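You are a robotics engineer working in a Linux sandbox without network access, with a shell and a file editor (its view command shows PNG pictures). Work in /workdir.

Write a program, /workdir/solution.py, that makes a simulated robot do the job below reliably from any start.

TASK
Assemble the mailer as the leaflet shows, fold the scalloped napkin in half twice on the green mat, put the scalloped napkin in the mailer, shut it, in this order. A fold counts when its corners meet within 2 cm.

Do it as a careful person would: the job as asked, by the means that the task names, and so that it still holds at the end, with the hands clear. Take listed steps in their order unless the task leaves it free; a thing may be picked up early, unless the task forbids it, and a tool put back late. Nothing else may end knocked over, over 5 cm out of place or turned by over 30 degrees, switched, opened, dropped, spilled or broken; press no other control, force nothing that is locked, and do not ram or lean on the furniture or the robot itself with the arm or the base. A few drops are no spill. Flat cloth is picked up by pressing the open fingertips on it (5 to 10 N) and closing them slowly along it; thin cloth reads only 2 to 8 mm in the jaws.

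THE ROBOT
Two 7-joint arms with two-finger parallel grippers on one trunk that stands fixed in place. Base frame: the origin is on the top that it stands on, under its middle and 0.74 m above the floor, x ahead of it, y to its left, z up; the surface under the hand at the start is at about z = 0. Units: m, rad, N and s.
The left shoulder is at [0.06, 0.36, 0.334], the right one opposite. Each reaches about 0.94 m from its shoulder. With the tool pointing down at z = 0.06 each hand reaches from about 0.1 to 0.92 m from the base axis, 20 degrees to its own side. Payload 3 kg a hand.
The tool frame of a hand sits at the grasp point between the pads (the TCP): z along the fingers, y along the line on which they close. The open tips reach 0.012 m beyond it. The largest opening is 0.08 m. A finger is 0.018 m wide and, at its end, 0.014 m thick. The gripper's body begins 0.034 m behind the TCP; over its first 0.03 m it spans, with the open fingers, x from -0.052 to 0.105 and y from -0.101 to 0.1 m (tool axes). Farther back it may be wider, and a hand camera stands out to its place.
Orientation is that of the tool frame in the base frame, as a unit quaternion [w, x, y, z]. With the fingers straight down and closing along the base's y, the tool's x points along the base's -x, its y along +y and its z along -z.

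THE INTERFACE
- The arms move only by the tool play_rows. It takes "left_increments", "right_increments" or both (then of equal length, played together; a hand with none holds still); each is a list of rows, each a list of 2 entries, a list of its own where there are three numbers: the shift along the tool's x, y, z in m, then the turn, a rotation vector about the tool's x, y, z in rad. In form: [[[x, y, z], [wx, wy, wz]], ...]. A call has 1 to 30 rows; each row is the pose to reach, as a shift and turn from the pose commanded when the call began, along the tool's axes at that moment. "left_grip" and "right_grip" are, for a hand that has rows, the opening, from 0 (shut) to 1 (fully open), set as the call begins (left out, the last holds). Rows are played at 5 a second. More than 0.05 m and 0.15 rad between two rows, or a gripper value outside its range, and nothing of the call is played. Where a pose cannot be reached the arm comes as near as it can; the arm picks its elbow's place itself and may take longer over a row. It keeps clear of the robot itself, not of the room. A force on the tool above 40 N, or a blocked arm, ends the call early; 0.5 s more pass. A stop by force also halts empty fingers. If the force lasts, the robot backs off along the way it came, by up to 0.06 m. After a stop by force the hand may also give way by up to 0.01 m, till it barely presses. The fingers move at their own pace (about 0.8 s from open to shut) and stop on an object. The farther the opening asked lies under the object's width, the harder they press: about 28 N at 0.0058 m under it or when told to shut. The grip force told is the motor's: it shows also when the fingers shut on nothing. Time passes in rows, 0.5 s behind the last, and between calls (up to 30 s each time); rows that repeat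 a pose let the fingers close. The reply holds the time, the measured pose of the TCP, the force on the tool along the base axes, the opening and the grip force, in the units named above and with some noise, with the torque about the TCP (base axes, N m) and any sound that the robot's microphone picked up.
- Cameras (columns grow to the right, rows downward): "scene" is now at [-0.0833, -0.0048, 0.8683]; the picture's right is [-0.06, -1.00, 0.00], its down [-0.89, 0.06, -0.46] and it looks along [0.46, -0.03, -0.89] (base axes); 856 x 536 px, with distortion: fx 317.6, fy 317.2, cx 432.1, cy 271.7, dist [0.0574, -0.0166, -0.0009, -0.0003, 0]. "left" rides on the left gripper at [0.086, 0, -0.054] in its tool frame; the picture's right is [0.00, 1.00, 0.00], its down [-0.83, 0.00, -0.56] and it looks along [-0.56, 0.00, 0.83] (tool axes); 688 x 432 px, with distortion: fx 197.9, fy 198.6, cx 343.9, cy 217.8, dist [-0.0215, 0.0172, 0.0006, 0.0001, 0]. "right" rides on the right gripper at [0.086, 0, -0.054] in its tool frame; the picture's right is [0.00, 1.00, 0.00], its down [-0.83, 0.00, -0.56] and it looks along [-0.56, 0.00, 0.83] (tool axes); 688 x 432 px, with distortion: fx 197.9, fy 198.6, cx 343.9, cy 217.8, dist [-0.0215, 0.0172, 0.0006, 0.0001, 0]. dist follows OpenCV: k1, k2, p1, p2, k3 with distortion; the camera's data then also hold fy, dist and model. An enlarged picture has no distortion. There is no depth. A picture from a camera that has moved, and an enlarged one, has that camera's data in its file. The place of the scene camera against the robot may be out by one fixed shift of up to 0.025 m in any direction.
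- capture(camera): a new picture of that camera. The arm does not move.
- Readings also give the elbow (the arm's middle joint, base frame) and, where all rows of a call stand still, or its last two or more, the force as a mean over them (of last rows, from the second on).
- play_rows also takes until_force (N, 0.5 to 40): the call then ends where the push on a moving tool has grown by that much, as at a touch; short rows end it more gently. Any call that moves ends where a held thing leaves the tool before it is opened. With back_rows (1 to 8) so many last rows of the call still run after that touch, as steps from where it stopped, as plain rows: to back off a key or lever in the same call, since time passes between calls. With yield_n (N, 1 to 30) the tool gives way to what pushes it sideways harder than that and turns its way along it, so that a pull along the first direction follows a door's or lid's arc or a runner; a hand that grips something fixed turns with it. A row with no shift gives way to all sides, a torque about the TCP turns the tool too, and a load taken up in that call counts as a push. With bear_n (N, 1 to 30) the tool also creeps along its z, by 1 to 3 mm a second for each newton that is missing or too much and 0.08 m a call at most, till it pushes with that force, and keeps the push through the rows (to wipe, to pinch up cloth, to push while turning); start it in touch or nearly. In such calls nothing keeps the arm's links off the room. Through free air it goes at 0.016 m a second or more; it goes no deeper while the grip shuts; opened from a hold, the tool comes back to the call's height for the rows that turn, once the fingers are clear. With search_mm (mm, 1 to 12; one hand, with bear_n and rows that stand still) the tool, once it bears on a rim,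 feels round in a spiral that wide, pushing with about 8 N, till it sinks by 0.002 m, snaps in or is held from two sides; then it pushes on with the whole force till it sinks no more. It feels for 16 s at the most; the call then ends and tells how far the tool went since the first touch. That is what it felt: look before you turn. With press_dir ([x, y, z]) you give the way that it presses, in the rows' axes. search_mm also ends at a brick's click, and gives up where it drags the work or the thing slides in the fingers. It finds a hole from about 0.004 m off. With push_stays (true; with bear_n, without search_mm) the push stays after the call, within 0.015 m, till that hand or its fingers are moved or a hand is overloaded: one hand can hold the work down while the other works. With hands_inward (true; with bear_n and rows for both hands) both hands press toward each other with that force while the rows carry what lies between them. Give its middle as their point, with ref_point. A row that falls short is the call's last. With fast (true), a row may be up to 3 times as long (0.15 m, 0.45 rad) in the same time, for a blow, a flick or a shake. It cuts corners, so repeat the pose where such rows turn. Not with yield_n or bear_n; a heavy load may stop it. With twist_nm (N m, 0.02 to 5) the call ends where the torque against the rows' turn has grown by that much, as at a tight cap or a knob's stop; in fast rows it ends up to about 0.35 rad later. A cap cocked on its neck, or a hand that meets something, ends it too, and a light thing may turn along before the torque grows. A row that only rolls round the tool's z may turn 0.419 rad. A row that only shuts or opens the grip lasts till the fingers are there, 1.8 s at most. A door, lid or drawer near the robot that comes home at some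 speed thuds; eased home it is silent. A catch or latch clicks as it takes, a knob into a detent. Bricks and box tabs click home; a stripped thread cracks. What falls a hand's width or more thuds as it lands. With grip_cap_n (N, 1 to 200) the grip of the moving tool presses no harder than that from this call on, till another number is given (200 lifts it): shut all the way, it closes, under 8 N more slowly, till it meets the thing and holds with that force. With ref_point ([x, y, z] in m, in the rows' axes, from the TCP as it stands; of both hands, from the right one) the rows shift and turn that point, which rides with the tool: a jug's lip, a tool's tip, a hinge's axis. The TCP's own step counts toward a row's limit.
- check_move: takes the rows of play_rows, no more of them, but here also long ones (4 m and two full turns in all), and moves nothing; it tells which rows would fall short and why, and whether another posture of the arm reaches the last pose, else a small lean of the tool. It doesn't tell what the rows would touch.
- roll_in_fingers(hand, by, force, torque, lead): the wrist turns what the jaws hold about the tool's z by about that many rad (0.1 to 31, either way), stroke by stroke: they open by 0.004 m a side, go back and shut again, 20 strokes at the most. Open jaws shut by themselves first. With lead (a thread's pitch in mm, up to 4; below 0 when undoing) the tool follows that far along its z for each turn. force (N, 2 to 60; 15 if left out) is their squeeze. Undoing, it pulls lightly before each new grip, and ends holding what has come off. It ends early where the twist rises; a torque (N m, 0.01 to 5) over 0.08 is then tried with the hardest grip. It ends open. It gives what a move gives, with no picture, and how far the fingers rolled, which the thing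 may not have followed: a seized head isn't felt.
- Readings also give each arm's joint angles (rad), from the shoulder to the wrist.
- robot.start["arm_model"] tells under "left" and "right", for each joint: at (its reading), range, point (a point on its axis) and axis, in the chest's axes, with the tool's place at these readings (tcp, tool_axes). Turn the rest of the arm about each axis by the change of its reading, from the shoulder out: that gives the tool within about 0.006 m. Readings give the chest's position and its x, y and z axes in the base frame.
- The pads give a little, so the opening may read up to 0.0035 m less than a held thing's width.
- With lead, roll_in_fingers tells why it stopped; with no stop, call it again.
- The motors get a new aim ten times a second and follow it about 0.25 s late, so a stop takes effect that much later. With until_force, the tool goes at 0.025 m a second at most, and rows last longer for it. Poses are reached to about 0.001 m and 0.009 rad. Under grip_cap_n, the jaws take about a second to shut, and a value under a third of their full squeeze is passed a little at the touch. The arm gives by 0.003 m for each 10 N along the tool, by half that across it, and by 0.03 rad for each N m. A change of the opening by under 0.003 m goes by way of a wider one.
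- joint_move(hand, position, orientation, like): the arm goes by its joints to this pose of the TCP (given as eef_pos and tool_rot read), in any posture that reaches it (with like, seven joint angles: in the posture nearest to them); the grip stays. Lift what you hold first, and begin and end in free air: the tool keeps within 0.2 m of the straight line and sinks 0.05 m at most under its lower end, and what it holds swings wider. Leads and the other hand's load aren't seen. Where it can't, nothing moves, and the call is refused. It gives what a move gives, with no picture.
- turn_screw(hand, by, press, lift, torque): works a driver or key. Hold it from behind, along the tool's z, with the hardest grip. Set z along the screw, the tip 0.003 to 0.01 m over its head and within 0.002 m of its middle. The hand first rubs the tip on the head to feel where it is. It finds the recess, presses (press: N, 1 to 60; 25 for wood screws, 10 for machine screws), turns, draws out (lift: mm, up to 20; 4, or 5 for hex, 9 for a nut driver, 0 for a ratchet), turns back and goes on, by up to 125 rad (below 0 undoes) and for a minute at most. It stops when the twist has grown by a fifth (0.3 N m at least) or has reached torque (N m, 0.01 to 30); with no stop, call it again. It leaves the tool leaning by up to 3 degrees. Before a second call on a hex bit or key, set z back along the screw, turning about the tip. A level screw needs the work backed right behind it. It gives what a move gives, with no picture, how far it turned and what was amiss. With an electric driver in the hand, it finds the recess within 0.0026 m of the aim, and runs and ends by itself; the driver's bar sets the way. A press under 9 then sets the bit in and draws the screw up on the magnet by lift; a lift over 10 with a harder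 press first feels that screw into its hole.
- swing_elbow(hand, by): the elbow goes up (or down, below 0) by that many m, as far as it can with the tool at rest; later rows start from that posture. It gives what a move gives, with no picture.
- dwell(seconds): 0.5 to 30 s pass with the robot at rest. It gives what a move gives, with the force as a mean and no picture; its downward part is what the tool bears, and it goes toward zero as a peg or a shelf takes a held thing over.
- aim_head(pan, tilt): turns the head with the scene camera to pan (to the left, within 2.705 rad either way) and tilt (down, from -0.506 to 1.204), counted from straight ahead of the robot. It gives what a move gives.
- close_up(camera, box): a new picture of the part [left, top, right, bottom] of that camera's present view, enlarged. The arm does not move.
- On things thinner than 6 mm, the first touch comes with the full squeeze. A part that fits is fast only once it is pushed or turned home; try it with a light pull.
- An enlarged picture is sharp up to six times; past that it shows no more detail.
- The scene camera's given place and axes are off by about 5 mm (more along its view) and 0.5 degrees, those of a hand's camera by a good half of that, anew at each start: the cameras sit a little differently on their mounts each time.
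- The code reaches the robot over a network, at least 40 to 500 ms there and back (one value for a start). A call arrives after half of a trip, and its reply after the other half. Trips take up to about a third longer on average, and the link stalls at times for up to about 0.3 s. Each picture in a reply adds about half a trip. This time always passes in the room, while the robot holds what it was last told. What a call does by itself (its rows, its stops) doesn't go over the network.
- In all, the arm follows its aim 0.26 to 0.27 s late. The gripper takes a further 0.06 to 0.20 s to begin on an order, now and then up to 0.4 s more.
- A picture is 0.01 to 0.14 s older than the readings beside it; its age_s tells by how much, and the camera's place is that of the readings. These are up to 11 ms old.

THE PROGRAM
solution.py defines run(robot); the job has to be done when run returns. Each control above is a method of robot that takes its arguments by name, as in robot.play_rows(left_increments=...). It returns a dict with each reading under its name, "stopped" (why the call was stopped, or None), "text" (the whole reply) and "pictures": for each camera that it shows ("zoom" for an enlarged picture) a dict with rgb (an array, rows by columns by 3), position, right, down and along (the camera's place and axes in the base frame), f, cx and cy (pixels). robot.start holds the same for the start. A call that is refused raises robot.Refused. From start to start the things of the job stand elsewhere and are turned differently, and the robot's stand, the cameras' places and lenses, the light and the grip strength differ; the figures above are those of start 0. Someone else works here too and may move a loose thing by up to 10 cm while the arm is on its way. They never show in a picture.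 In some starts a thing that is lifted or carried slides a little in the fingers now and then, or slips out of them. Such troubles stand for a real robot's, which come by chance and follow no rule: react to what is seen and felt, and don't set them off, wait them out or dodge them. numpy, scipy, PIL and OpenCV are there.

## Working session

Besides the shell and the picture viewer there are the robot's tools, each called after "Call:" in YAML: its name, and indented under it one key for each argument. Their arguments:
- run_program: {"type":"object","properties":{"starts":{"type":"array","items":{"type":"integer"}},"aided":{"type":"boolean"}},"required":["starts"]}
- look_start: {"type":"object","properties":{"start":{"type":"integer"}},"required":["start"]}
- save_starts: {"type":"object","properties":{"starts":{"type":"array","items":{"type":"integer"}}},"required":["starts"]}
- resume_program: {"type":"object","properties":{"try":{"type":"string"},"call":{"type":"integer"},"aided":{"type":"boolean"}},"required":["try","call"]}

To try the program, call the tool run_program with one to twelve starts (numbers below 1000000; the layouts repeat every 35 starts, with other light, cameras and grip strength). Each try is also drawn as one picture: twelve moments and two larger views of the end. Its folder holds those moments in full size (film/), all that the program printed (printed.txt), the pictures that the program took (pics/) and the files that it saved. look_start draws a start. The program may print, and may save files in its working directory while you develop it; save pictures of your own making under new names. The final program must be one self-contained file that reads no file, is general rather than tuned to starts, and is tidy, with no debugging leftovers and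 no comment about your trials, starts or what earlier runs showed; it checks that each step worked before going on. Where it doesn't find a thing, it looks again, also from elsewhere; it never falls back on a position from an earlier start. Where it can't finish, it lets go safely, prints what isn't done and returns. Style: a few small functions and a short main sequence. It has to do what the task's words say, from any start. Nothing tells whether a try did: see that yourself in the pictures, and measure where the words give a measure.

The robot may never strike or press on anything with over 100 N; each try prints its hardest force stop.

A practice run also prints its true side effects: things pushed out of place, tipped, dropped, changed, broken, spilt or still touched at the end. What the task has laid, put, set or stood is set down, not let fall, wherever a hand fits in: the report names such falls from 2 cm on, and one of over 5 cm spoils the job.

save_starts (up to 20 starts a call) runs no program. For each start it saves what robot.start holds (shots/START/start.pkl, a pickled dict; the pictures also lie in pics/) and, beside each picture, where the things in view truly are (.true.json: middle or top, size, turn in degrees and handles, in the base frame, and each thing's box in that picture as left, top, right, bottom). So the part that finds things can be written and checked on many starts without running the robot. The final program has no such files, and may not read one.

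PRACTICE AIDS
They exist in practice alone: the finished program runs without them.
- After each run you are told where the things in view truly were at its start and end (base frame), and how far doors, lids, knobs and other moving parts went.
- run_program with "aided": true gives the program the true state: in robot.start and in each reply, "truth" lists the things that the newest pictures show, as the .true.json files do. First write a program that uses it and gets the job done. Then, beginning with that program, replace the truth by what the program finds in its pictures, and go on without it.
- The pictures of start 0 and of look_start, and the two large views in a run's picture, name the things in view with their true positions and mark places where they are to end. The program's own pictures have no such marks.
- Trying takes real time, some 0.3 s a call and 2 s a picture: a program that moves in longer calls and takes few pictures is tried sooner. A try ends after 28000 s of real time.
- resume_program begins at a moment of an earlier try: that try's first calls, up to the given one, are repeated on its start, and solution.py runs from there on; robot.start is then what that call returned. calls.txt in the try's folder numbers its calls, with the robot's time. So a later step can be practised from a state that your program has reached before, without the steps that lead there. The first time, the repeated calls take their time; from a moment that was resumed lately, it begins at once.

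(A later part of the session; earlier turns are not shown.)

Call:
run_program:
  starts: [0,2,4,6,8,12,13,14,20,22,24,33]
  aided: true

```text
start 0: the program ran to its end; ended at 235 s after 142 calls; force stops 0; side effects: none; picture: runs/062_start0/film.png
truly, at the start (base frame, m): mailer middle [0.413, -0.335, 0.002], turned 133.0 degrees; scalloped napkin middle [0.366, 0.079, 0.003], its own corners [[0.237, 0.201, 0.004], [0.243, -0.044, 0.004], [0.49, -0.039, 0.004], [0.484, 0.205, 0.004]], 100% lying open; green mat top [0.37, 0.08, 0.003], turned -90.0 degrees; mailer inside top [0.41, -0.338, 0.003], turned 133.0 degrees; mailer leaflet middle [0.647, 0.063, 0.133], turned -90.0 degrees; mailer left outer wall middle [0.497, -0.425, 0.002], turned to 0.0 degrees (shut 90.0, open 0.0); mailer front wall middle [0.494, -0.26, 0.002], turned to 0.0 degrees (shut 90.0, open 0.0); mailer back wall middle [0.332, -0.41, 0.002], turned to -0.0 degrees (shut 90.0, open 0.0); mailer left wall top middle [0.515, -0.445, 0.002], turned to 0.0 degrees (shut 90.0, open 0.0); mailer right outer wall middle [0.33, -0.245, 0.002], turned to 0.0 degrees (shut 90.0, open 0.0); mailer left inner wall middle [0.534, -0.464, 0.002], turned to 0.0 degrees (shut 90.0, open 0.0); mailer left front ear middle [0.584, -0.358, 0.002], turned to -0.0 degrees (shut 90.0, open 0.0); mailer left back ear middle [0.425, -0.507, 0.002], turned to 0.0 degrees (shut 90.0, open 0.0); mailer right wall top middle [0.311, -0.225, 0.002], turned to 0.0 degrees (shut 90.0, open 0.0); mailer right front ear middle [0.402, -0.163, 0.002], turned to -0.0 degrees (shut 90.0, open 0.0); mailer right back ear middle [0.242, -0.312, 0.002], turned to 0.0 degrees (shut 90.0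, open 0.0)
truly, at the end (base frame, m): mailer middle [0.408, -0.383, 0.002], turned -160.0 degrees; scalloped napkin middle [0.366, 0.079, 0.003], its own corners [[0.237, 0.201, 0.004], [0.243, -0.044, 0.004], [0.49, -0.039, 0.004], [0.484, 0.205, 0.004]], 100% lying open; green mat top [0.37, 0.08, 0.003], turned -90.0 degrees; mailer inside top [0.409, -0.387, 0.003], turned -160.0 degrees; mailer left front ear middle [0.499, -0.242, 0.018], turned to -0.0 degrees (shut 90.0, open 0.0); mailer front wall middle [0.373, -0.287, 0.019], turned to 47.2 degrees (shut 90.0, open 0.0); mailer left outer wall middle [0.523, -0.342, 0.002], turned to 0.2 degrees (shut 90.0, open 0.0); mailer left wall top middle [0.549, -0.333, 0.002], turned to -0.0 degrees (shut 90.0, open 0.0); mailer left inner wall middle [0.574, -0.323, 0.002], turned to -0.0 degrees (shut 90.0, open 0.0); mailer right front ear middle [0.247, -0.333, 0.018], turned to 0.0 degrees (shut 90.0, open 0.0); mailer left back ear middle [0.57, -0.439, 0.01], turned to 0.1 degrees (shut 90.0, open 0.0); mailer back wall middle [0.445, -0.486, 0.011], turned to 22.9 degrees (shut 90.0, open 0.0); mailer right outer wall middle [0.292, -0.425, 0.002], turned to 0.9 degrees (shut 90.0, open 0.0); mailer left lid wing middle [0.579, -0.55, 0.055], turned to 0.0 degrees (shut 90.0, open 0.0); mailer right wall top middle [0.267, -0.434, 0.002], turned to -0.0 degrees (shut 90.0, open 0.0); mailer lid middle [0.479, -0.58, 0.052], turned to -0.6 degrees (shut 90.0, open 0.0)
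truly, parts that move: mailer left outer wall turns from 90 (shut) to 0 (open) degrees: 0 at the start, 0 to 0.6 on the way, 0.2 at the end; mailer front wall turns from 90 (shut) to 0 (open) degrees: 0 at the start, 0 to 94.4 on the way, 47.2 at the end; mailer back wall turns from 90 (shut) to 0 (open) degrees: -0 at the start, -0 to 55.3 on the way, 22.9 at the end; mailer left wall top turns from 90 (shut) to 0 (open) degrees: 0 at the start, 0 to 0 on the way, -0 at the end; mailer right outer wall turns from 90 (shut) to 0 (open) degrees: 0 at the start, 0 to 1.9 on the way, 0.9 at the end; mailer left inner wall turns from 90 (shut) to 0 (open) degrees: 0 at the start, 0 to 0 on the way, -0 at the end; mailer left front ear turns from 90 (shut) to 0 (open) degrees: -0 at the start, -0 to 0.2 on the way, -0 at the end; mailer left back ear turns from 90 (shut) to 0 (open) degrees: 0 at the start, 0 to 0.1 on the way, 0.1 at the end
raise_front_[53] raise_back_w[100] stand the back wall up: joint_move was refused: it found no way there; nothing moved
stand the back wall up: joint_move was refused: it found no way there; nothing moved
stand the back wall up: joint_move was refused: it found no way there; nothing moved
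crease_back_[] 
FAILED stand the back wall up
stops

start 2: the program ran to its end; ended at 197 s after 126 calls; force stops 2, the hardest at 40 N; side effects: none; picture: runs/062_start2/film.png
truly, at the start (base frame, m): mailer middle [0.329, -0.228, 0.002], turned 70.0 degrees; scalloped napkin middle [0.366, 0.179, 0.003], its own corners [[0.238, 0.3, 0.004], [0.243, 0.056, 0.004], [0.49, 0.06, 0.004], [0.484, 0.305, 0.004]], 100% lying open; green mat top [0.37, 0.18, 0.003], turned -90.0 degrees; mailer inside top [0.325, -0.227, 0.003], turned 70.0 degrees; mailer leaflet middle [0.628, 0.223, 0.133], turned -88.0 degrees; mailer front wall middle [0.433, -0.266, 0.002], turned to 0.0 degrees (shut 90.0, open 0.0); mailer left front ear middle [0.385, -0.391, 0.002], turned to -0.0 degrees (shut 90.0, open 0.0); mailer right front ear middle [0.478, -0.14, 0.002], turned to -0.0 degrees (shut 90.0, open 0.0); mailer left outer wall middle [0.287, -0.343, 0.002], turned to 0.0 degrees (shut 90.0, open 0.0); mailer right outer wall middle [0.371, -0.113, 0.002], turned to 0.0 degrees (shut 90.0, open 0.0); mailer left wall top middle [0.277, -0.369, 0.002], turned to 0.0 degrees (shut 90.0, open 0.0); mailer right wall top middle [0.381, -0.087, 0.002], turned to 0.0 degrees (shut 90.0, open 0.0); mailer left inner wall middle [0.268, -0.394, 0.002], turned to 0.0 degrees (shut 90.0, open 0.0); round seal middle [0.437, 0.475, 0.05], turned -90.0 degrees; mailer right inner wall middle [0.39, -0.062, 0.002], turned to 0.0 degrees (shut 90.0, open 0.0); seal block middle [0.465, 0.475, 0.025], turned -90.0 degrees
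truly, at the end (base frame, m): mailer middle [0.363, -0.254, 0.002], turned 155.0 degrees; scalloped napkin middle [0.366, 0.179, 0.003], its own corners [[0.238, 0.3, 0.004], [0.243, 0.056, 0.004], [0.49, 0.06, 0.004], [0.484, 0.305, 0.004]], 100% lying open; green mat top [0.37, 0.18, 0.003], turned -90.0 degrees; mailer inside top [0.362, -0.258, 0.003], turned 155.0 degrees; mailer left front ear middle [0.527, -0.217, 0.018], turned to 0.7 degrees (shut 90.0, open 0.0); mailer front wall middle [0.406, -0.16, 0.018], turned to 45.0 degrees (shut 90.0, open 0.0); mailer left outer wall middle [0.475, -0.305, 0.002], turned to 0.0 degrees (shut 90.0, open 0.0); mailer left wall top middle [0.5, -0.317, 0.002], turned to -0.0 degrees (shut 90.0, open 0.0); mailer left inner wall middle [0.524, -0.328, 0.002], turned to -0.0 degrees (shut 90.0, open 0.0); mailer right front ear middle [0.284, -0.106, 0.018], turned to 0.7 degrees (shut 90.0, open 0.0); mailer right outer wall middle [0.252, -0.204, 0.002], turned to 0.0 degrees (shut 90.0, open 0.0); mailer left back ear middle [0.44, -0.409, 0.002], turned to 0.0 degrees (shut 90.0, open 0.0); mailer back wall middle [0.317, -0.355, 0.002], turned to -0.0 degrees (shut 90.0, open 0.0); mailer right wall top middle [0.227, -0.192, 0.002], turned to -0.0 degrees (shut 90.0, open 0.0); mailer right inner wall middle [0.202, -0.181, 0.002], turned to -0.0 degrees (shut 90.0, open 0.0); mailer right back ear middle [0.196, -0.298, 0.002], turned to 0.0 degrees (shut 90.0, open 0.0)
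truly, parts that move: mailer front wall turns from 90 (shut) to 0 (open) degrees: 0 at the start, -0.1 to 89.3 on the way, 45 at the end; mailer left front ear turns from 90 (shut) to 0 (open) degrees: -0 at the start, -0 to 1.2 on the way, 0.7 at the end; mailer right front ear turns from 90 (shut) to 0 (open) degrees: -0 at the start, -0 to 0.9 on the way, 0.7 at the end; mailer left outer wall turns from 90 (shut) to 0 (open) degrees: 0 at the start, 0 to 0.7 on the way, 0 at the end; mailer right outer wall turns from 90 (shut) to 0 (open) degrees: 0 at the start, 0 to 0.8 on the way, 0 at the end; mailer left wall top turns from 90 (shut) to 0 (open) degrees: 0 at the start, 0 to 0 on the way, -0 at the end; mailer right wall top turns from 90 (shut) to 0 (open) degrees: 0 at the start, 0 to 0 on the way, -0 at the end; mailer left inner wall turns from 90 (shut) to 0 (open) degrees: 0 at the start, 0 to 0 on the way, -0 at the end
raise_front_[57] raise the back wall: the left hand did not get hold of the front wall
raise the back wall: the left hand did not get hold of the front wall
raise the back wall: the left hand did not get hold of the front wall
raise_back_w[] 
FAILED raise the back wall
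stops #42 carry_blank:14 #70 walk_edge_up:17

start 4: the program ran to its end; ended at 178 s after 148 calls; force stops 2, the hardest at 40 N; side effects: none; picture: runs/062_start4/film.png
truly, at the start (base frame, m): mailer middle [0.274, -0.28, 0.002], turned -156.0 degrees; scalloped napkin middle [0.316, 0.129, 0.003], its own corners [[0.187, 0.251, 0.004], [0.193, 0.006, 0.004], [0.44, 0.011, 0.004], [0.434, 0.255, 0.004]], 100% lying open; green mat top [0.32, 0.13, 0.003], turned -90.0 degrees; mailer inside top [0.275, -0.283, 0.003], turned -156.0 degrees; mailer leaflet middle [0.594, 0.118, 0.133], turned -89.0 degrees; mailer left lid wing middle [0.46, -0.443, 0.002], turned to 0.0 degrees (shut 90.0, open 0.0); mailer left back ear middle [0.44, -0.325, 0.002], turned to 0.0 degrees (shut 90.0, open 0.0); mailer left inner wall middle [0.435, -0.208, 0.002], turned to 0.0 degrees (shut 90.0, open 0.0); mailer left wall top middle [0.411, -0.219, 0.002], turned to 0.0 degrees (shut 90.0, open 0.0); mailer lid middle [0.362, -0.48, 0.002], turned to 0.0 degrees (shut 90.0, open 0.0); mailer left outer wall middle [0.386, -0.23, 0.002], turned to 0.0 degrees (shut 90.0, open 0.0); mailer back wall middle [0.318, -0.381, 0.002], turned to -0.0 degrees (shut 90.0, open 0.0); mailer tuck flap middle [0.405, -0.577, 0.002], turned to 0.0 degrees (shut 90.0, open 0.0); mailer left front ear middle [0.352, -0.125, 0.002], turned to -0.0 degrees (shut 90.0, open 0.0); mailer right lid wing middle [0.269, -0.528, 0.002], turned to 0.0 degrees (shut 90.0, open 0.0)
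truly, at the end (base frame, m): mailer middle [0.384, -0.341, 0.002], turned -161.0 degrees; scalloped napkin middle [0.316, 0.129, 0.003], its own corners [[0.187, 0.251, 0.004], [0.193, 0.006, 0.004], [0.44, 0.011, 0.004], [0.434, 0.255, 0.004]], 100% lying open; green mat top [0.32, 0.13, 0.003], turned -90.0 degrees; mailer inside top [0.385, -0.345, 0.003], turned -161.0 degrees; mailer front wall middle [0.348, -0.237, 0.002], turned to 0.8 degrees (shut 90.0, open 0.0); mailer right front ear middle [0.221, -0.282, 0.002], turned to 0.2 degrees (shut 90.0, open 0.0); mailer left front ear middle [0.474, -0.194, 0.002], turned to 0.1 degrees (shut 90.0, open 0.0); mailer right outer wall middle [0.268, -0.381, 0.002], turned to 0.0 degrees (shut 90.0, open 0.0); mailer right wall top middle [0.242, -0.39, 0.002], turned to -0.0 degrees (shut 90.0, open 0.0); mailer left outer wall middle [0.499, -0.301, 0.002], turned to 0.0 degrees (shut 90.0, open 0.0); mailer right inner wall middle [0.216, -0.399, 0.002], turned to -0.0 degrees (shut 90.0, open 0.0); mailer left wall top middle [0.525, -0.293, 0.002], turned to -0.0 degrees (shut 90.0, open 0.0); mailer left inner wall middle [0.551, -0.284, 0.002], turned to -0.0 degrees (shut 90.0, open 0.0); mailer back wall middle [0.42, -0.446, 0.002], turned to 0.0 degrees (shut 90.0, open 0.0); mailer right back ear middle [0.293, -0.488, 0.002], turned to 0.3 degrees (shut 90.0, open 0.0); mailer left back ear middle [0.546, -0.401, 0.002], turned to 0.4 degrees (shut 90.0, open 0.0)
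truly, parts that move: mailer left lid wing turns from 90 (shut) to 0 (open) degrees: 0 at the start, 0 to 0 on the way, 0 at the end; mailer left back ear turns from 90 (shut) to 0 (open) degrees: 0 at the start, 0 to 0.8 on the way, 0.4 at the end; mailer left inner wall turns from 90 (shut) to 0 (open) degrees: 0 at the start, 0 to 0 on the way, -0 at the end; mailer left wall top turns from 90 (shut) to 0 (open) degrees: 0 at the start, 0 to 0 on the way, -0 at the end; mailer lid turns from 90 (shut) to 0 (open) degrees: 0 at the start, 0 to 1.1 on the way, -0 at the end; mailer left outer wall turns from 90 (shut) to 0 (open) degrees: 0 at the start, 0 to 0.4 on the way, 0 at the end; mailer back wall turns from 90 (shut) to 0 (open) degrees: -0 at the start, -0 to 3.9 on the way, 0 at the end; mailer tuck flap turns from 90 (shut) to 0 (open) degrees: 0 at the start, 0 to 0 on the way, 0 at the end
raise the front wall: a move was stopped: stopped in row 4 (left hand): the force on the tool passed its limit at 40 N (the readings are from after the stop); the commanded pose is now the measured one
raise the front wall: joint_move was refused: it found no way there; nothing moved
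raise the front wall: joint_move was refused: it found no way there; nothing moved
raise_front_[114] 
FAILED raise the front wall
stops #127 walk_edge_up:17 #129 walk_edge_up:17

start 6: the program ran to its end; ended at 367 s after 202 calls; force stops 0; side effects: none; picture: runs/062_start6/film.png
truly, at the start (base frame, m): mailer middle [0.263, -0.292, 0.002], turned 84.0 degrees; scalloped napkin middle [0.316, 0.079, 0.003], its own corners [[0.188, 0.2, 0.004], [0.193, -0.044, 0.004], [0.44, -0.04, 0.004], [0.434, 0.205, 0.004]], 100% lying open; green mat top [0.32, 0.08, 0.003], turned -90.0 degrees; mailer inside top [0.259, -0.292, 0.003], turned 84.0 degrees; mailer leaflet middle [0.599, 0.01, 0.133], turned -90.0 degrees; mailer front wall middle [0.373, -0.304, 0.002], turned to 0.0 degrees (shut 90.0, open 0.0); mailer left front ear middle [0.358, -0.437, 0.002], turned to -0.0 degrees (shut 90.0, open 0.0); mailer right front ear middle [0.386, -0.171, 0.002], turned to -0.0 degrees (shut 90.0, open 0.0); mailer left outer wall middle [0.25, -0.414, 0.002], turned to 0.0 degrees (shut 90.0, open 0.0); mailer right inner wall middle [0.281, -0.117, 0.002], turned to 0.0 degrees (shut 90.0, open 0.0); mailer left wall top middle [0.247, -0.442, 0.002], turned to 0.0 degrees (shut 90.0, open 0.0); mailer right wall top middle [0.279, -0.143, 0.002], turned to 0.0 degrees (shut 90.0, open 0.0); mailer left inner wall middle [0.245, -0.468, 0.002], turned to 0.0 degrees (shut 90.0, open 0.0); mailer right outer wall middle [0.276, -0.171, 0.002], turned to 0.0 degrees (shut 90.0, open 0.0); mailer back wall middle [0.153, -0.281, 0.002], turned to -0.0 degrees (shut 90.0, open 0.0)
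truly, at the end (base frame, m): mailer middle [0.376, -0.389, 0.002], turned -151.0 degrees; scalloped napkin middle [0.316, 0.079, 0.003], its own corners [[0.188, 0.2, 0.004], [0.193, -0.044, 0.004], [0.44, -0.04, 0.004], [0.434, 0.205, 0.004]], 100% lying open; green mat top [0.32, 0.08, 0.003], turned -90.0 degrees; mailer inside top [0.378, -0.392, 0.003], turned -151.0 degrees; mailer right lid wing middle [0.39, -0.627, 0.054], turned to 0.5 degrees (shut 90.0, open 0.0); mailer front wall middle [0.326, -0.299, 0.019], turned to 47.6 degrees (shut 90.0, open 0.0); mailer right back ear middle [0.312, -0.548, 0.011], turned to 0.2 degrees (shut 90.0, open 0.0); mailer left front ear middle [0.443, -0.234, 0.018], turned to -0.0 degrees (shut 90.0, open 0.0); mailer lid middle [0.478, -0.571, 0.052], turned to -0.7 degrees (shut 90.0, open 0.0); mailer back wall middle [0.429, -0.484, 0.011], turned to 22.8 degrees (shut 90.0, open 0.0); mailer left outer wall middle [0.483, -0.329, 0.002], turned to 0.3 degrees (shut 90.0, open 0.0); mailer left wall top middle [0.506, -0.315, 0.002], turned to -0.0 degrees (shut 90.0, open 0.0); mailer right outer wall middle [0.269, -0.449, 0.002], turned to 0.6 degrees (shut 90.0, open 0.0); mailer right wall top middle [0.245, -0.462, 0.002], turned to -0.0 degrees (shut 90.0, open 0.0); mailer left inner wall middle [0.53, -0.302, 0.002], turned to -0.0 degrees (shut 90.0, open 0.0); mailer tuck flap middle [0.526, -0.656, 0.092], turned to -0.1 degrees (shut 90.0, open 0.0)
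truly, parts that move: mailer front wall turns from 90 (shut) to 0 (open) degrees: 0 at the start, -0.1 to 95.4 on the way, 47.6 at the end; mailer left front ear turns from 90 (shut) to 0 (open) degrees: -0 at the start, -0 to 1.4 on the way, -0 at the end; mailer right front ear turns from 90 (shut) to 0 (open) degrees: -0 at the start, -0.5 to 0.9 on the way, 0.1 at the end; mailer left outer wall turns from 90 (shut) to 0 (open) degrees: 0 at the start, 0 to 0.6 on the way, 0.3 at the end; mailer right inner wall turns from 90 (shut) to 0 (open) degrees: 0 at the start, 0 to 0.1 on the way, -0 at the end; mailer left wall top turns from 90 (shut) to 0 (open) degrees: 0 at the start, 0 to 0 on the way, -0 at the end; mailer right wall top turns from 90 (shut) to 0 (open) degrees: 0 at the start, -0.1 to 0 on the way, -0 at the end; mailer left inner wall turns from 90 (shut) to 0 (open) degrees: 0 at the start, 0 to 0 on the way, -0 at the end
raise_front_[118] raise_back_w[173] stand the back wall up: there is no room for the hands
stand the back wall up: there is no room for the hands
stand the back wall up: there is no room for the hands
crease_back_[] 
FAILED stand the back wall up
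stops

start 8: the program ran to its end; ended at 965 s after 562 calls; force stops 5, the hardest at 40 N; side effects: none; picture: runs/062_start8/film.png
truly, at the start (base frame, m): mailer middle [0.394, -0.209, 0.002], turned 87.0 degrees; scalloped napkin middle [0.366, 0.229, 0.003], its own corners [[0.237, 0.351, 0.004], [0.243, 0.106, 0.004], [0.49, 0.111, 0.004], [0.484, 0.355, 0.004]], 100% lying open; green mat top [0.37, 0.23, 0.003], turned -90.0 degrees; mailer inside top [0.39, -0.209, 0.003], turned 87.0 degrees; mailer leaflet middle [0.631, 0.242, 0.133], turned -88.0 degrees; mailer front wall middle [0.505, -0.215, 0.002], turned to 0.0 degrees (shut 90.0, open 0.0); mailer left front ear middle [0.497, -0.349, 0.002], turned to -0.0 degrees (shut 90.0, open 0.0); mailer left outer wall middle [0.388, -0.331, 0.002], turned to 0.0 degrees (shut 90.0, open 0.0); mailer right front ear middle [0.511, -0.081, 0.002], turned to -0.0 degrees (shut 90.0, open 0.0); mailer left wall top middle [0.387, -0.359, 0.002], turned to 0.0 degrees (shut 90.0, open 0.0); mailer left inner wall middle [0.385, -0.386, 0.002], turned to 0.0 degrees (shut 90.0, open 0.0); mailer right outer wall middle [0.401, -0.087, 0.002], turned to 0.0 degrees (shut 90.0, open 0.0); mailer right wall top middle [0.402, -0.059, 0.002], turned to 0.0 degrees (shut 90.0, open 0.0); mailer back wall middle [0.284, -0.203, 0.002], turned to -0.0 degrees (shut 90.0, open 0.0); mailer right inner wall middle [0.404, -0.033, 0.002], turned to 0.0 degrees (shut 90.0, open 0.0); round seal middle [0.437, 0.525, 0.05], turned -90.0 degrees
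truly, at the end (base frame, m): mailer middle [0.363, -0.063, 0.002], turned -81.0 degrees; scalloped napkin middle [0.343, -0.085, 0.012], its own corners [[0.448, -0.125, 0.007], [0.271, 0.013, 0.01], [0.423, -0.024, 0.004], [0.396, -0.038, 0.004]], 33% lying open; green mat top [0.37, 0.23, 0.003], turned -90.0 degrees; mailer inside top [0.367, -0.062, 0.003], turned -81.0 degrees; round seal middle [0.437, 0.525, 0.05], turned -90.0 degrees; seal block middle [0.465, 0.525, 0.025], turned -90.0 degrees; mailer right wall top middle [0.378, -0.157, 0.05], turned to 79.1 degrees (shut 90.0, open 0.0); teal hemmed napkin middle [0.294, 0.536, 0.002], its own corners [[0.229, 0.593, 0.001], [0.228, 0.588, 0.002], [0.233, 0.589, 0.003], [0.234, 0.591, 0.003]], 27% lying open; mailer right lid wing middle [0.371, -0.15, 0.035], turned to 88.4 degrees (shut 90.0, open 0.0); mailer right outer wall middle [0.378, -0.16, 0.026], turned to 89.5 degrees (shut 90.0, open 0.0); mailer right inner wall middle [0.377, -0.153, 0.027], turned to 99.8 degrees (shut 90.0, open 0.0); mailer right front ear middle [0.329, -0.164, 0.028], turned to 89.9 degrees (shut 90.0, open 0.0); purple hemmed napkin middle [0.454, 0.681, 0.002], its own corners [[0.391, 0.741, 0.001], [0.39, 0.735, 0.002], [0.395, 0.736, 0.003], [0.395, 0.738, 0.003]], 27% lying open; mailer lid middle [0.364, -0.062, 0.052], turned to 87.1 degrees (shut 90.0, open 0.0); green hemmed napkin middle [0.289, 0.696, 0.002], its own corners [[0.231, 0.76, 0.001], [0.229, 0.754, 0.002], [0.234, 0.755, 0.003], [0.235, 0.757, 0.003]], 27% lying open; mailer tuck flap middle [0.262, -0.078, 0.046], turned to 25.3 degrees (shut 90.0, open 0.0)
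truly, parts that move: mailer front wall turns from 90 (shut) to 0 (open) degrees: 0 at the start, -0.1 to 92.1 on the way, 84.8 at the end; mailer left front ear turns from 90 (shut) to 0 (open) degrees: -0 at the start, -0.1 to 156.1 on the way, 89.9 at the end; mailer left outer wall turns from 90 (shut) to 0 (open) degrees: 0 at the start, -0.8 to 93.8 on the way, 89.5 at the end; mailer right front ear turns from 90 (shut) to 0 (open) degrees: -0 at the start, -0.1 to 161 on the way, 89.9 at the end; mailer left wall top turns from 90 (shut) to 0 (open) degrees: 0 at the start, -0.3 to 95.3 on the way, 78.9 at the end; mailer left inner wall turns from 90 (shut) to 0 (open) degrees: 0 at the start, 0 to 109.8 on the way, 100.1 at the end; mailer right outer wall turns from 90 (shut) to 0 (open) degrees: 0 at the start, 0 to 91.5 on the way, 89.5 at the end; mailer right wall top turns from 90 (shut) to 0 (open) degrees: 0 at the start, 0 to 94 on the way, 79.1 at the end
raise_front_[52] raise the back wall: a move was stopped: stopped in row 3 (left hand): the force on the tool passed its limit at 40 N (the readings are from after the stop); the commanded pose is now the measured one
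raise_back_w[92] crease_back_[135] fold_ears[166,191] fold_ears[219] close_side[249] close_side[291] fold_wing[326] fold_wing[369] fold_tuck[392] 
#457 half [[92,126,4],[100,-119,4],[103,-119,4],[90,125,5]] span 245
#477 quarter [[143,9,5],[99,-120,4],[120,-108,4],[94,-125,9]] span 143
#496 packed [[99,-519,6],[94,-297,51],[161,-433,4],[133,-422,4]] span 227
shut_lid[520] 
stops #61 walk_edge_up:16 #103 raise_back_wall:12 #105 raise_back_wall:12 #462 pinch:7 #465 pinch:7

start 12: the program ran to its end; ended at 1099 s after 564 calls; force stops 8, the hardest at 40 N; side effects: none; picture: runs/062_start12/film.png
truly, at the start (base frame, m): mailer middle [0.408, -0.252, 0.002], turned 174.0 degrees; scalloped napkin middle [0.366, 0.179, 0.003], its own corners [[0.237, 0.301, 0.004], [0.243, 0.056, 0.004], [0.49, 0.061, 0.004], [0.484, 0.305, 0.004]], 100% lying open; green mat top [0.37, 0.18, 0.003], turned -90.0 degrees; mailer inside top [0.408, -0.256, 0.003], turned 174.0 degrees; mailer leaflet middle [0.639, 0.206, 0.133], turned -88.0 degrees; mailer left outer wall middle [0.53, -0.265, 0.002], turned to 0.0 degrees (shut 90.0, open 0.0); mailer back wall middle [0.396, -0.362, 0.002], turned to -0.0 degrees (shut 90.0, open 0.0); mailer left wall top middle [0.557, -0.269, 0.002], turned to 0.0 degrees (shut 90.0, open 0.0); mailer front wall middle [0.421, -0.142, 0.002], turned to 0.0 degrees (shut 90.0, open 0.0); mailer left back ear middle [0.529, -0.375, 0.002], turned to 0.0 degrees (shut 90.0, open 0.0); mailer left inner wall middle [0.584, -0.271, 0.002], turned to 0.0 degrees (shut 90.0, open 0.0); mailer left front ear middle [0.553, -0.158, 0.002], turned to -0.0 degrees (shut 90.0, open 0.0); mailer right outer wall middle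 [0.287, -0.238, 0.002], turned to 0.0 degrees (shut 90.0, open 0.0); mailer right wall top middle [0.259, -0.235, 0.002], turned to 0.0 degrees (shut 90.0, open 0.0); mailer right back ear middle [0.263, -0.346, 0.002], turned to 0.0 degrees (shut 90.0, open 0.0); mailer right front ear middle [0.287, -0.128, 0.002], turned to -0.0 degrees (shut 90.0, open 0.0)
truly, at the end (base frame, m): mailer middle [0.37, -0.172, 0.002], turned -80.0 degrees; green mat top [0.37, 0.18, 0.003], turned -90.0 degrees; mailer inside top [0.374, -0.171, 0.003], turned -80.0 degrees; round seal middle [0.437, 0.475, 0.05], turned -90.0 degrees; mailer right wall top middle [0.386, -0.266, 0.05], turned to 79.4 degrees (shut 90.0, open 0.0); seal block middle [0.465, 0.475, 0.025], turned -90.0 degrees; mailer right lid wing middle [0.381, -0.259, 0.031], turned to 88.6 degrees (shut 90.0, open 0.0); mailer right outer wall middle [0.387, -0.269, 0.026], turned to 89.5 degrees (shut 90.0, open 0.0); mailer right inner wall middle [0.386, -0.262, 0.027], turned to 99.7 degrees (shut 90.0, open 0.0); mailer right front ear middle [0.337, -0.274, 0.028], turned to 89.9 degrees (shut 90.0, open 0.0); teal hemmed napkin middle [0.294, 0.486, 0.002], its own corners [[0.229, 0.543, 0.001], [0.228, 0.538, 0.002], [0.233, 0.539, 0.003], [0.234, 0.541, 0.003]], 27% lying open; mailer lid middle [0.371, -0.172, 0.048], turned to 90.3 degrees (shut 90.0, open 0.0); mailer back wall middle [0.455, -0.157, 0.026], turned to 90.5 degrees (shut 90.0, open 0.0); purple hemmed napkin middle [0.454, 0.631, 0.002], its own corners [[0.391, 0.691, 0.001], [0.39, 0.685, 0.002], [0.395, 0.686, 0.003], [0.395, 0.688, 0.003]], 27% lying open; mailer tuck flap middle [0.287, -0.186, 0.027], turned to 88.7 degrees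 (shut 90.0, open 0.0); mailer front wall middle [0.283, -0.187, 0.025], turned to 84.8 degrees (shut 90.0, open 0.0)
truly, parts that move: mailer left outer wall turns from 90 (shut) to 0 (open) degrees: 0 at the start, 0 to 94.1 on the way, 89.5 at the end; mailer back wall turns from 90 (shut) to 0 (open) degrees: -0 at the start, -0.1 to 137.7 on the way, 90.5 at the end; mailer left wall top turns from 90 (shut) to 0 (open) degrees: 0 at the start, 0 to 94.7 on the way, 79.2 at the end; mailer front wall turns from 90 (shut) to 0 (open) degrees: 0 at the start, -0.1 to 87.1 on the way, 84.8 at the end; mailer left back ear turns from 90 (shut) to 0 (open) degrees: 0 at the start, -1.1 to 156.2 on the way, 89.7 at the end; mailer left inner wall turns from 90 (shut) to 0 (open) degrees: 0 at the start, 0 to 109.6 on the way, 99.8 at the end; mailer left front ear turns from 90 (shut) to 0 (open) degrees: -0 at the start, -0.1 to 155.6 on the way, 89.9 at the end; mailer right outer wall turns from 90 (shut) to 0 (open) degrees: 0 at the start, -0.1 to 91.5 on the way, 89.5 at the end
raise the front wall: a move was stopped: stopped in row 3 (left hand): the force on the tool passed its limit at 40 N (the readings are from after the stop); the commanded pose is now the measured one
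raise the front wall: a move was stopped: stopped in row 3 (left hand): the force on the tool passed its limit at 40 N (the readings are from after the stop); the commanded pose is now the measured one
raise_front_[34,59,85] raise_back_w[125] crease_back_[166] fold_ears[206] fold_ears[246] close_side[275] close_side[315] fold_wing[350] fold_wing[379] fold_tuck[396] 
#459 half [[94,121,4],[92,-123,4],[92,-128,5],[96,116,5]] span 249
#479 quarter [[90,-133,14],[89,-141,4],[109,-130,4],[83,-150,7]] span 33
#498 packed [[144,-458,4],[179,-411,5],[185,-444,4],[162,-414,4]] span 59
shut_lid[522] 
stops #42 walk_edge_up:16 #48 walk_edge_up:17 #50 walk_edge_up:17 #67 walk_edge_up:9 #74 walk_edge_up:17 #76 walk_edge_up:17 #98 walk_edge_up:17 #465 pinch:7

start 13: the program ran to its end; ended at 156 s after 105 calls; force stops 5, the hardest at 40 N; side effects: none; picture: runs/062_start13/film.png
truly, at the start (base frame, m): mailer middle [0.354, -0.239, 0.002], turned -139.0 degrees; scalloped napkin middle [0.316, 0.129, 0.003], its own corners [[0.187, 0.251, 0.004], [0.193, 0.006, 0.004], [0.44, 0.011, 0.004], [0.434, 0.255, 0.004]], 100% lying open; green mat top [0.32, 0.13, 0.003], turned -90.0 degrees; mailer inside top [0.357, -0.242, 0.003], turned -139.0 degrees; mailer leaflet middle [0.584, 0.174, 0.133], turned -89.0 degrees; mailer left lid wing middle [0.581, -0.338, 0.002], turned to 0.0 degrees (shut 90.0, open 0.0); mailer lid middle [0.499, -0.403, 0.002], turned to 0.0 degrees (shut 90.0, open 0.0); mailer back wall middle [0.427, -0.322, 0.002], turned to -0.0 degrees (shut 90.0, open 0.0); mailer left back ear middle [0.527, -0.232, 0.002], turned to 0.0 degrees (shut 90.0, open 0.0); mailer tuck flap middle [0.569, -0.483, 0.002],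 turned to 0.0 degrees (shut 90.0, open 0.0); mailer right lid wing middle [0.424, -0.477, 0.002], turned to 0.0 degrees (shut 90.0, open 0.0); mailer left outer wall middle [0.446, -0.158, 0.002], turned to 0.0 degrees (shut 90.0, open 0.0); mailer left wall top middle [0.466, -0.14, 0.002], turned to 0.0 degrees (shut 90.0, open 0.0); mailer right back ear middle [0.326, -0.409, 0.002], turned to 0.0 degrees (shut 90.0, open 0.0); mailer left inner wall middle [0.487, -0.122, 0.002], turned to 0.0 degrees (shut 90.0, open 0.0); mailer right outer wall middle [0.262, -0.32, 0.002], turned to 0.0 degrees (shut 90.0, open 0.0)
truly, at the end (base frame, m): mailer middle [0.357, -0.266, 0.002], turned -141.0 degrees; scalloped napkin middle [0.316, 0.129, 0.003], its own corners [[0.187, 0.251, 0.004], [0.193, 0.006, 0.004], [0.44, 0.011, 0.004], [0.434, 0.255, 0.004]], 100% lying open; mailer inside top [0.359, -0.269, 0.003], turned -141.0 degrees; mailer front wall middle [0.287, -0.181, 0.002], turned to 1.3 degrees (shut 90.0, open 0.0); mailer back wall middle [0.426, -0.352, 0.002], turned to 0.0 degrees (shut 90.0, open 0.0); mailer right front ear middle [0.184, -0.266, 0.002], turned to -0.0 degrees (shut 90.0, open 0.0); mailer left front ear middle [0.391, -0.097, 0.002], turned to -0.0 degrees (shut 90.0, open 0.0); mailer right outer wall middle [0.262, -0.344, 0.002], turned to 0.1 degrees (shut 90.0, open 0.0); mailer left outer wall middle [0.452, -0.189, 0.002], turned to 0.1 degrees (shut 90.0, open 0.0); mailer right back ear middle [0.322, -0.436, 0.002], turned to 0.0 degrees (shut 90.0, open 0.0); mailer left back ear middle [0.529, -0.266, 0.002], turned to 0.1 degrees (shut 90.0, open 0.0); mailer right wall top middle [0.24, -0.361, 0.002], turned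 to -0.0 degrees (shut 90.0, open 0.0); mailer left wall top middle [0.473, -0.172, 0.002], turned to -0.0 degrees (shut 90.0, open 0.0); mailer right inner wall middle [0.219, -0.378, 0.002], turned to -0.0 degrees (shut 90.0, open 0.0); mailer lid middle [0.495, -0.436, 0.002], turned to 0.0 degrees (shut 90.0, open 0.0); mailer left inner wall middle [0.494, -0.155, 0.002], turned to -0.0 degrees (shut 90.0, open 0.0)
truly, parts that move: mailer left lid wing turns from 90 (shut) to 0 (open) degrees: 0 at the start, 0 to 0 on the way, 0 at the end; mailer lid turns from 90 (shut) to 0 (open) degrees: 0 at the start, 0 to 0.1 on the way, 0 at the end; mailer back wall turns from 90 (shut) to 0 (open) degrees: -0 at the start, -0 to 0.1 on the way, 0 at the end; mailer left back ear turns from 90 (shut) to 0 (open) degrees: 0 at the start, 0 to 0.2 on the way, 0.1 at the end; mailer tuck flap turns from 90 (shut) to 0 (open) degrees: 0 at the start, 0 to 0 on the way, -0 at the end; mailer right lid wing turns from 90 (shut) to 0 (open) degrees: 0 at the start, 0 to 0 on the way, 0 at the end; mailer left outer wall turns from 90 (shut) to 0 (open) degrees: 0 at the start, 0 to 0.1 on the way, 0.1 at the end; mailer left wall top turns from 90 (shut) to 0 (open) degrees: 0 at the start, 0 to 0 on the way, -0 at the end
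raise the front wall: a move was stopped: stopped in row 4 (left hand): the force on the tool passed its limit at 40 N (the readings are from after the stop); the commanded pose is now the measured one
raise_front_[55,83] 
FAILED raise the front wall
stops #41 carry_blank:14 #43 carry_blank:14 #64 walk_edge_up:16 #70 walk_edge_up:17 #92 walk_edge_up:16

start 14: the program ran to its end; ended at 160 s after 114 calls; force stops 4, the hardest at 40 N; side effects: none; picture: runs/062_start14/film.png
truly, at the start (base frame, m): mailer middle [0.297, -0.25, 0.002], turned -110.0 degrees; scalloped napkin middle [0.366, 0.179, 0.003], its own corners [[0.238, 0.3, 0.004], [0.243, 0.056, 0.004], [0.49, 0.06, 0.004], [0.484, 0.305, 0.004]], 100% lying open; green mat top [0.37, 0.18, 0.003], turned -90.0 degrees; mailer inside top [0.3, -0.251, 0.003], turned -110.0 degrees; mailer leaflet middle [0.642, 0.253, 0.133], turned -90.0 degrees; mailer left lid wing middle [0.544, -0.23, 0.002], turned to 0.0 degrees (shut 90.0, open 0.0); mailer tuck flap middle [0.601, -0.363, 0.002], turned to 0.0 degrees (shut 90.0, open 0.0); mailer lid middle [0.502, -0.326, 0.002], turned to 0.0 degrees (shut 90.0, open 0.0); mailer left back ear middle [0.446, -0.162, 0.002], turned to 0.0 degrees (shut 90.0, open 0.0); mailer back wall middle [0.4, -0.288, 0.002], turned to -0.0 degrees (shut 90.0, open 0.0); mailer right lid wing middle [0.471, -0.426, 0.002], turned to 0.0 degrees (shut 90.0, open 0.0); round seal middle [0.437, 0.475, 0.05], turned -90.0 degrees; seal block middle [0.465, 0.475, 0.025], turned -90.0 degrees; mailer right back ear middle [0.353, -0.414, 0.002], turned to 0.0 degrees (shut 90.0, open 0.0); mailer left outer wall middle [0.339, -0.135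, 0.002], turned to 0.0 degrees (shut 90.0, open 0.0); mailer left wall top middle [0.349, -0.11, 0.002], turned to 0.0 degrees (shut 90.0, open 0.0)
truly, at the end (base frame, m): mailer middle [0.393, -0.263, 0.002], turned -140.0 degrees; scalloped napkin middle [0.366, 0.179, 0.003], its own corners [[0.238, 0.3, 0.004], [0.243, 0.056, 0.004], [0.49, 0.06, 0.004], [0.484, 0.305, 0.004]], 100% lying open; mailer inside top [0.395, -0.266, 0.003], turned -140.0 degrees; mailer front wall middle [0.321, -0.179, 0.002], turned to 1.1 degrees (shut 90.0, open 0.0); mailer back wall middle [0.465, -0.347, 0.002], turned to -0.0 degrees (shut 90.0, open 0.0); mailer left front ear middle [0.424, -0.093, 0.002], turned to 0.2 degrees (shut 90.0, open 0.0); mailer left outer wall middle [0.486, -0.183, 0.002], turned to 0.2 degrees (shut 90.0, open 0.0); mailer right front ear middle [0.22, -0.267, 0.002], turned to 0.2 degrees (shut 90.0, open 0.0); mailer right outer wall middle [0.3, -0.342, 0.002], turned to 0.3 degrees (shut 90.0, open 0.0); mailer left back ear middle [0.566, -0.259, 0.002], turned to 0.0 degrees (shut 90.0, open 0.0); mailer left wall top middle [0.507, -0.166, 0.002], turned to -0.0 degrees (shut 90.0, open 0.0); mailer right back ear middle [0.362, -0.433, 0.002], turned to 0.4 degrees (shut 90.0, open 0.0); mailer right wall top middle [0.279, -0.36, 0.002], turned to 0.0 degrees (shut 90.0, open 0.0); mailer left inner wall middle [0.527, -0.148, 0.002], turned to -0.0 degrees (shut 90.0, open 0.0); mailer lid middle [0.535, -0.43, 0.002], turned to 0.0 degrees (shut 90.0, open 0.0); mailer right inner wall middle [0.258, -0.378, 0.002], turned to 0.0 degrees (shut 90.0, open 0.0)
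truly, parts that move: mailer left lid wing turns from 90 (shut) to 0 (open) degrees: 0 at the start, 0 to 0 on the way, 0 at the end; mailer tuck flap turns from 90 (shut) to 0 (open) degrees: 0 at the start, 0 to 0 on the way, 0 at the end; mailer lid turns from 90 (shut) to 0 (open) degrees: 0 at the start, -0.1 to 0.1 on the way, 0 at the end; mailer left back ear turns from 90 (shut) to 0 (open) degrees: 0 at the start, -0.1 to 1.4 on the way, 0 at the end; mailer back wall turns from 90 (shut) to 0 (open) degrees: -0 at the start, -0 to 4.1 on the way, -0 at the end; mailer right lid wing turns from 90 (shut) to 0 (open) degrees: 0 at the start, 0 to 0.2 on the way, 0.2 at the end; mailer right back ear turns from 90 (shut) to 0 (open) degrees: 0 at the start, 0 to 0.4 on the way, 0.4 at the end; mailer left outer wall turns from 90 (shut) to 0 (open) degrees: 0 at the start, 0 to 0.4 on the way, 0.2 at the end
raise the front wall: a move was stopped: stopped in row 14 (left hand): the force on the tool passed its limit at 40 N (the readings are from after the stop); the commanded pose is now the measured one
raise_front_[66,92] 
FAILED raise the front wall
stops #40 carry_blank:14 #42 carry_blank:14 #79 walk_edge_up:17 #101 walk_edge_up:16

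start 20: the program ran to its end; ended at 437 s after 296 calls; force stops 1, the hardest at 40 N; side effects: none; picture: runs/062_start20/film.png
truly, at the start (base frame, m): mailer middle [0.293, -0.359, 0.002], turned -87.0 degrees; scalloped napkin middle [0.316, 0.029, 0.003], its own corners [[0.188, 0.151, 0.004], [0.194, -0.094, 0.004], [0.44, -0.089, 0.004], [0.434, 0.155, 0.004]], 100% lying open; green mat top [0.32, 0.03, 0.003], turned -90.0 degrees; mailer inside top [0.297, -0.358, 0.003], turned -87.0 degrees; mailer leaflet middle [0.595, 0.052, 0.133], turned -90.0 degrees; mailer right back ear middle [0.409, -0.487, 0.002], turned to 0.0 degrees (shut 90.0, open 0.0); mailer right lid wing middle [0.523, -0.451, 0.002], turned to 0.0 degrees (shut 90.0, open 0.0); mailer back wall middle [0.403, -0.353, 0.002], turned to -0.0 degrees (shut 90.0, open 0.0); mailer right outer wall middle [0.299, -0.481, 0.002], turned to 0.0 degrees (shut 90.0, open 0.0); mailer right wall top middle [0.301, -0.508, 0.002], turned to 0.0 degrees (shut 90.0, open 0.0); mailer lid middle [0.512, -0.347, 0.002], turned to 0.0 degrees (shut 90.0, open 0.0); mailer right inner wall middle [0.302, -0.535, 0.002], turned to 0.0 degrees (shut 90.0, open 0.0); mailer left lid wing middle [0.512, -0.242, 0.002], turned to 0.0 degrees (shut 90.0, open 0.0); mailer left back ear middle [0.395, -0.219, 0.002], turned to 0.0 degrees (shut 90.0, open 0.0); mailer tuck flap middle [0.617, -0.342, 0.002], turned to 0.0 degrees (shut 90.0, open 0.0); mailer left inner wall middle [0.284, -0.182, 0.002], turned to 0.0 degrees (shut 90.0, open 0.0)
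truly, at the end (base frame, m): mailer middle [0.483, -0.325, 0.002], turned -39.0 degrees; scalloped napkin middle [0.316, 0.029, 0.003], its own corners [[0.188, 0.151, 0.004], [0.194, -0.094, 0.004], [0.44, -0.089, 0.004], [0.434, 0.155, 0.004]], 100% lying open; green mat top [0.32, 0.03, 0.003], turned -90.0 degrees; mailer inside top [0.485, -0.322, 0.003], turned -39.0 degrees; mailer right front ear middle [0.512, -0.443, 0.045], turned to 86.8 degrees (shut 90.0, open 0.0); mailer front wall middle [0.418, -0.405, 0.019], turned to 46.5 degrees (shut 90.0, open 0.0); mailer right outer wall middle [0.578, -0.402, 0.002], turned to 0.2 degrees (shut 90.0, open 0.0); mailer right wall top middle [0.599, -0.419, 0.002], turned to 0.1 degrees (shut 90.0, open 0.0); mailer right back ear middle [0.596, -0.34, 0.038], turned to 86.1 degrees (shut 90.0, open 0.0); mailer right inner wall middle [0.62, -0.436, 0.002], turned to 0.2 degrees (shut 90.0, open 0.0); mailer left front ear middle [0.315, -0.32, 0.018], turned to -0.1 degrees (shut 90.0, open 0.0); mailer back wall middle [0.544, -0.25, 0.024], turned to 66.6 degrees (shut 90.0, open 0.0); mailer left lid wing middle [0.491, -0.149, 0.128], turned to 0.1 degrees (shut 90.0, open 0.0); mailer right lid wing middle [0.654, -0.281, 0.128], turned to 0.3 degrees (shut 90.0, open 0.0); mailer lid middle [0.571, -0.216, 0.123], turned to -0.4 degrees (shut 90.0, open 0.0); mailer left outer wall middle [0.388, -0.247, 0.002], turned to 0.0 degrees (shut 90.0, open 0.0)
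truly, parts that move: mailer right back ear turns from 90 (shut) to 0 (open) degrees: 0 at the start, -5.3 to 153.7 on the way, 86.1 at the end; mailer right lid wing turns from 90 (shut) to 0 (open) degrees: 0 at the start, 0 to 0.4 on the way, 0.3 at the end; mailer back wall turns from 90 (shut) to 0 (open) degrees: -0 at the start, -0.1 to 138.1 on the way, 66.6 at the end; mailer right outer wall turns from 90 (shut) to 0 (open) degrees: 0 at the start, -0.7 to 1.1 on the way, 0.2 at the end; mailer right wall top turns from 90 (shut) to 0 (open) degrees: 0 at the start, -0.2 to 0.1 on the way, 0.1 at the end; mailer lid turns from 90 (shut) to 0 (open) degrees: 0 at the start, -4.1 to 14.9 on the way, -0.4 at the end; mailer right inner wall turns from 90 (shut) to 0 (open) degrees: 0 at the start, 0 to 0.4 on the way, 0.2 at the end; mailer left lid wing turns from 90 (shut) to 0 (open) degrees: 0 at the start, 0 to 0.1 on the way, 0.1 at the end
raise_front_[68] raise_back_w[107] crease_back_[148,167] fold_ears[209] fold the ears in: joint_move was refused: it found no way there; nothing moved
fold the ears in: joint_move was refused: it found no way there; nothing moved
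fold the ears in: joint_move was refused: it found no way there; nothing moved
fold_ears[249,266,283] 
FAILED fold the ears in
stops #81 walk_edge_up:17

start 22: the program ran to its end; ended at 1060 s after 590 calls; force stops 6, the hardest at 44 N; side effects: none; picture: runs/062_start22/film.png
truly, at the start (base frame, m): mailer middle [0.241, -0.179, 0.002], turned -144.0 degrees; scalloped napkin middle [0.366, 0.279, 0.003], its own corners [[0.237, 0.401, 0.004], [0.243, 0.156, 0.004], [0.49, 0.161, 0.004], [0.484, 0.405, 0.004]], 100% lying open; green mat top [0.37, 0.28, 0.003], turned -90.0 degrees; mailer inside top [0.244, -0.182, 0.003], turned -144.0 degrees; mailer leaflet middle [0.637, 0.284, 0.133], turned -89.0 degrees; mailer left back ear middle [0.414, -0.188, 0.002], turned to 0.0 degrees (shut 90.0, open 0.0); mailer left lid wing middle [0.458, -0.299, 0.002], turned to 0.0 degrees (shut 90.0, open 0.0); mailer left inner wall middle [0.384, -0.075, 0.002], turned to 0.0 degrees (shut 90.0, open 0.0); round seal middle [0.437, 0.575, 0.05], turned -90.0 degrees; mailer left wall top middle [0.362, -0.091, 0.002], turned to 0.0 degrees (shut 90.0, open 0.0); seal block middle [0.465, 0.575, 0.025], turned -90.0 degrees; mailer left outer wall middle [0.34, -0.107, 0.002], turned to 0.0 degrees (shut 90.0, open 0.0); mailer lid middle [0.371, -0.356, 0.002], turned to 0.0 degrees (shut 90.0, open 0.0); mailer back wall middle [0.306, -0.268, 0.002], turned to -0.0 degrees (shut 90.0, open 0.0); mailer tuck flap middle [0.433, -0.441, 0.002], turned to 0.0 degrees (shut 90.0, open 0.0); mailer left front ear middle [0.285, -0.012, 0.002], turned to -0.0 degrees (shut 90.0, open 0.0)
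truly, at the end (base frame, m): mailer middle [0.368, -0.07, 0.002], turned -81.0 degrees; green mat top [0.37, 0.28, 0.003], turned -90.0 degrees; mailer inside top [0.372, -0.07, 0.003], turned -81.0 degrees; round seal middle [0.437, 0.575, 0.05], turned -90.0 degrees; seal block middle [0.465, 0.575, 0.025], turned -90.0 degrees; mailer right wall top middle [0.383, -0.164, 0.05], turned to 79.5 degrees (shut 90.0, open 0.0); teal hemmed napkin middle [0.294, 0.586, 0.002], its own corners [[0.229, 0.643, 0.001], [0.228, 0.638, 0.002], [0.233, 0.639, 0.003], [0.234, 0.641, 0.003]], 27% lying open; mailer right outer wall middle [0.384, -0.167, 0.026], turned to 89.5 degrees (shut 90.0, open 0.0); mailer right inner wall middle [0.383, -0.16, 0.027], turned to 99.5 degrees (shut 90.0, open 0.0); mailer right lid wing middle [0.38, -0.157, 0.03], turned to 88.6 degrees (shut 90.0, open 0.0); mailer right front ear middle [0.334, -0.172, 0.028], turned to 89.7 degrees (shut 90.0, open 0.0); purple hemmed napkin middle [0.454, 0.731, 0.002], its own corners [[0.391, 0.791, 0.001], [0.39, 0.785, 0.002], [0.395, 0.786, 0.003], [0.395, 0.788, 0.003]], 27% lying open; mailer back wall middle [0.454, -0.056, 0.026], turned to 88.7 degrees (shut 90.0, open 0.0); mailer lid middle [0.371, -0.07, 0.048], turned to 92.6 degrees (shut 90.0, open 0.0); green hemmed napkin middle [0.289, 0.746, 0.002], its own corners [[0.231, 0.81, 0.001], [0.229, 0.804, 0.002], [0.234, 0.805, 0.003], [0.235, 0.807, 0.003]], 27% lying open; mailer leaflet middle [0.632, 0.32, 0.133], turned -92.0 degrees
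truly, parts that move: mailer left back ear turns from 90 (shut) to 0 (open) degrees: 0 at the start, -0.9 to 156.9 on the way, 89.7 at the end; mailer left lid wing turns from 90 (shut) to 0 (open) degrees: 0 at the start, 0 to 104.5 on the way, 88.6 at the end; mailer left inner wall turns from 90 (shut) to 0 (open) degrees: 0 at the start, 0 to 110.2 on the way, 99.9 at the end; mailer left wall top turns from 90 (shut) to 0 (open) degrees: 0 at the start, 0 to 96.9 on the way, 79.1 at the end; mailer left outer wall turns from 90 (shut) to 0 (open) degrees: 0 at the start, 0 to 93.9 on the way, 89.5 at the end; mailer lid turns from 90 (shut) to 0 (open) degrees: 0 at the start, -1.1 to 92.6 on the way, 92.6 at the end; mailer back wall turns from 90 (shut) to 0 (open) degrees: -0 at the start, -0 to 137.6 on the way, 88.7 at the end; mailer tuck flap turns from 90 (shut) to 0 (open) degrees: 0 at the start, 0 to 98.7 on the way, 86.2 at the end
raise the front wall: a move was stopped: stopped in row 4 (left hand): the force on the tool passed its limit at 40 N (the readings are from after the stop); the commanded pose is now the measured one
raise the front wall: a move was stopped: stopped in row 2 (right hand): the arm was blocked (forearm on the other arm); the commanded pose is now the measured one
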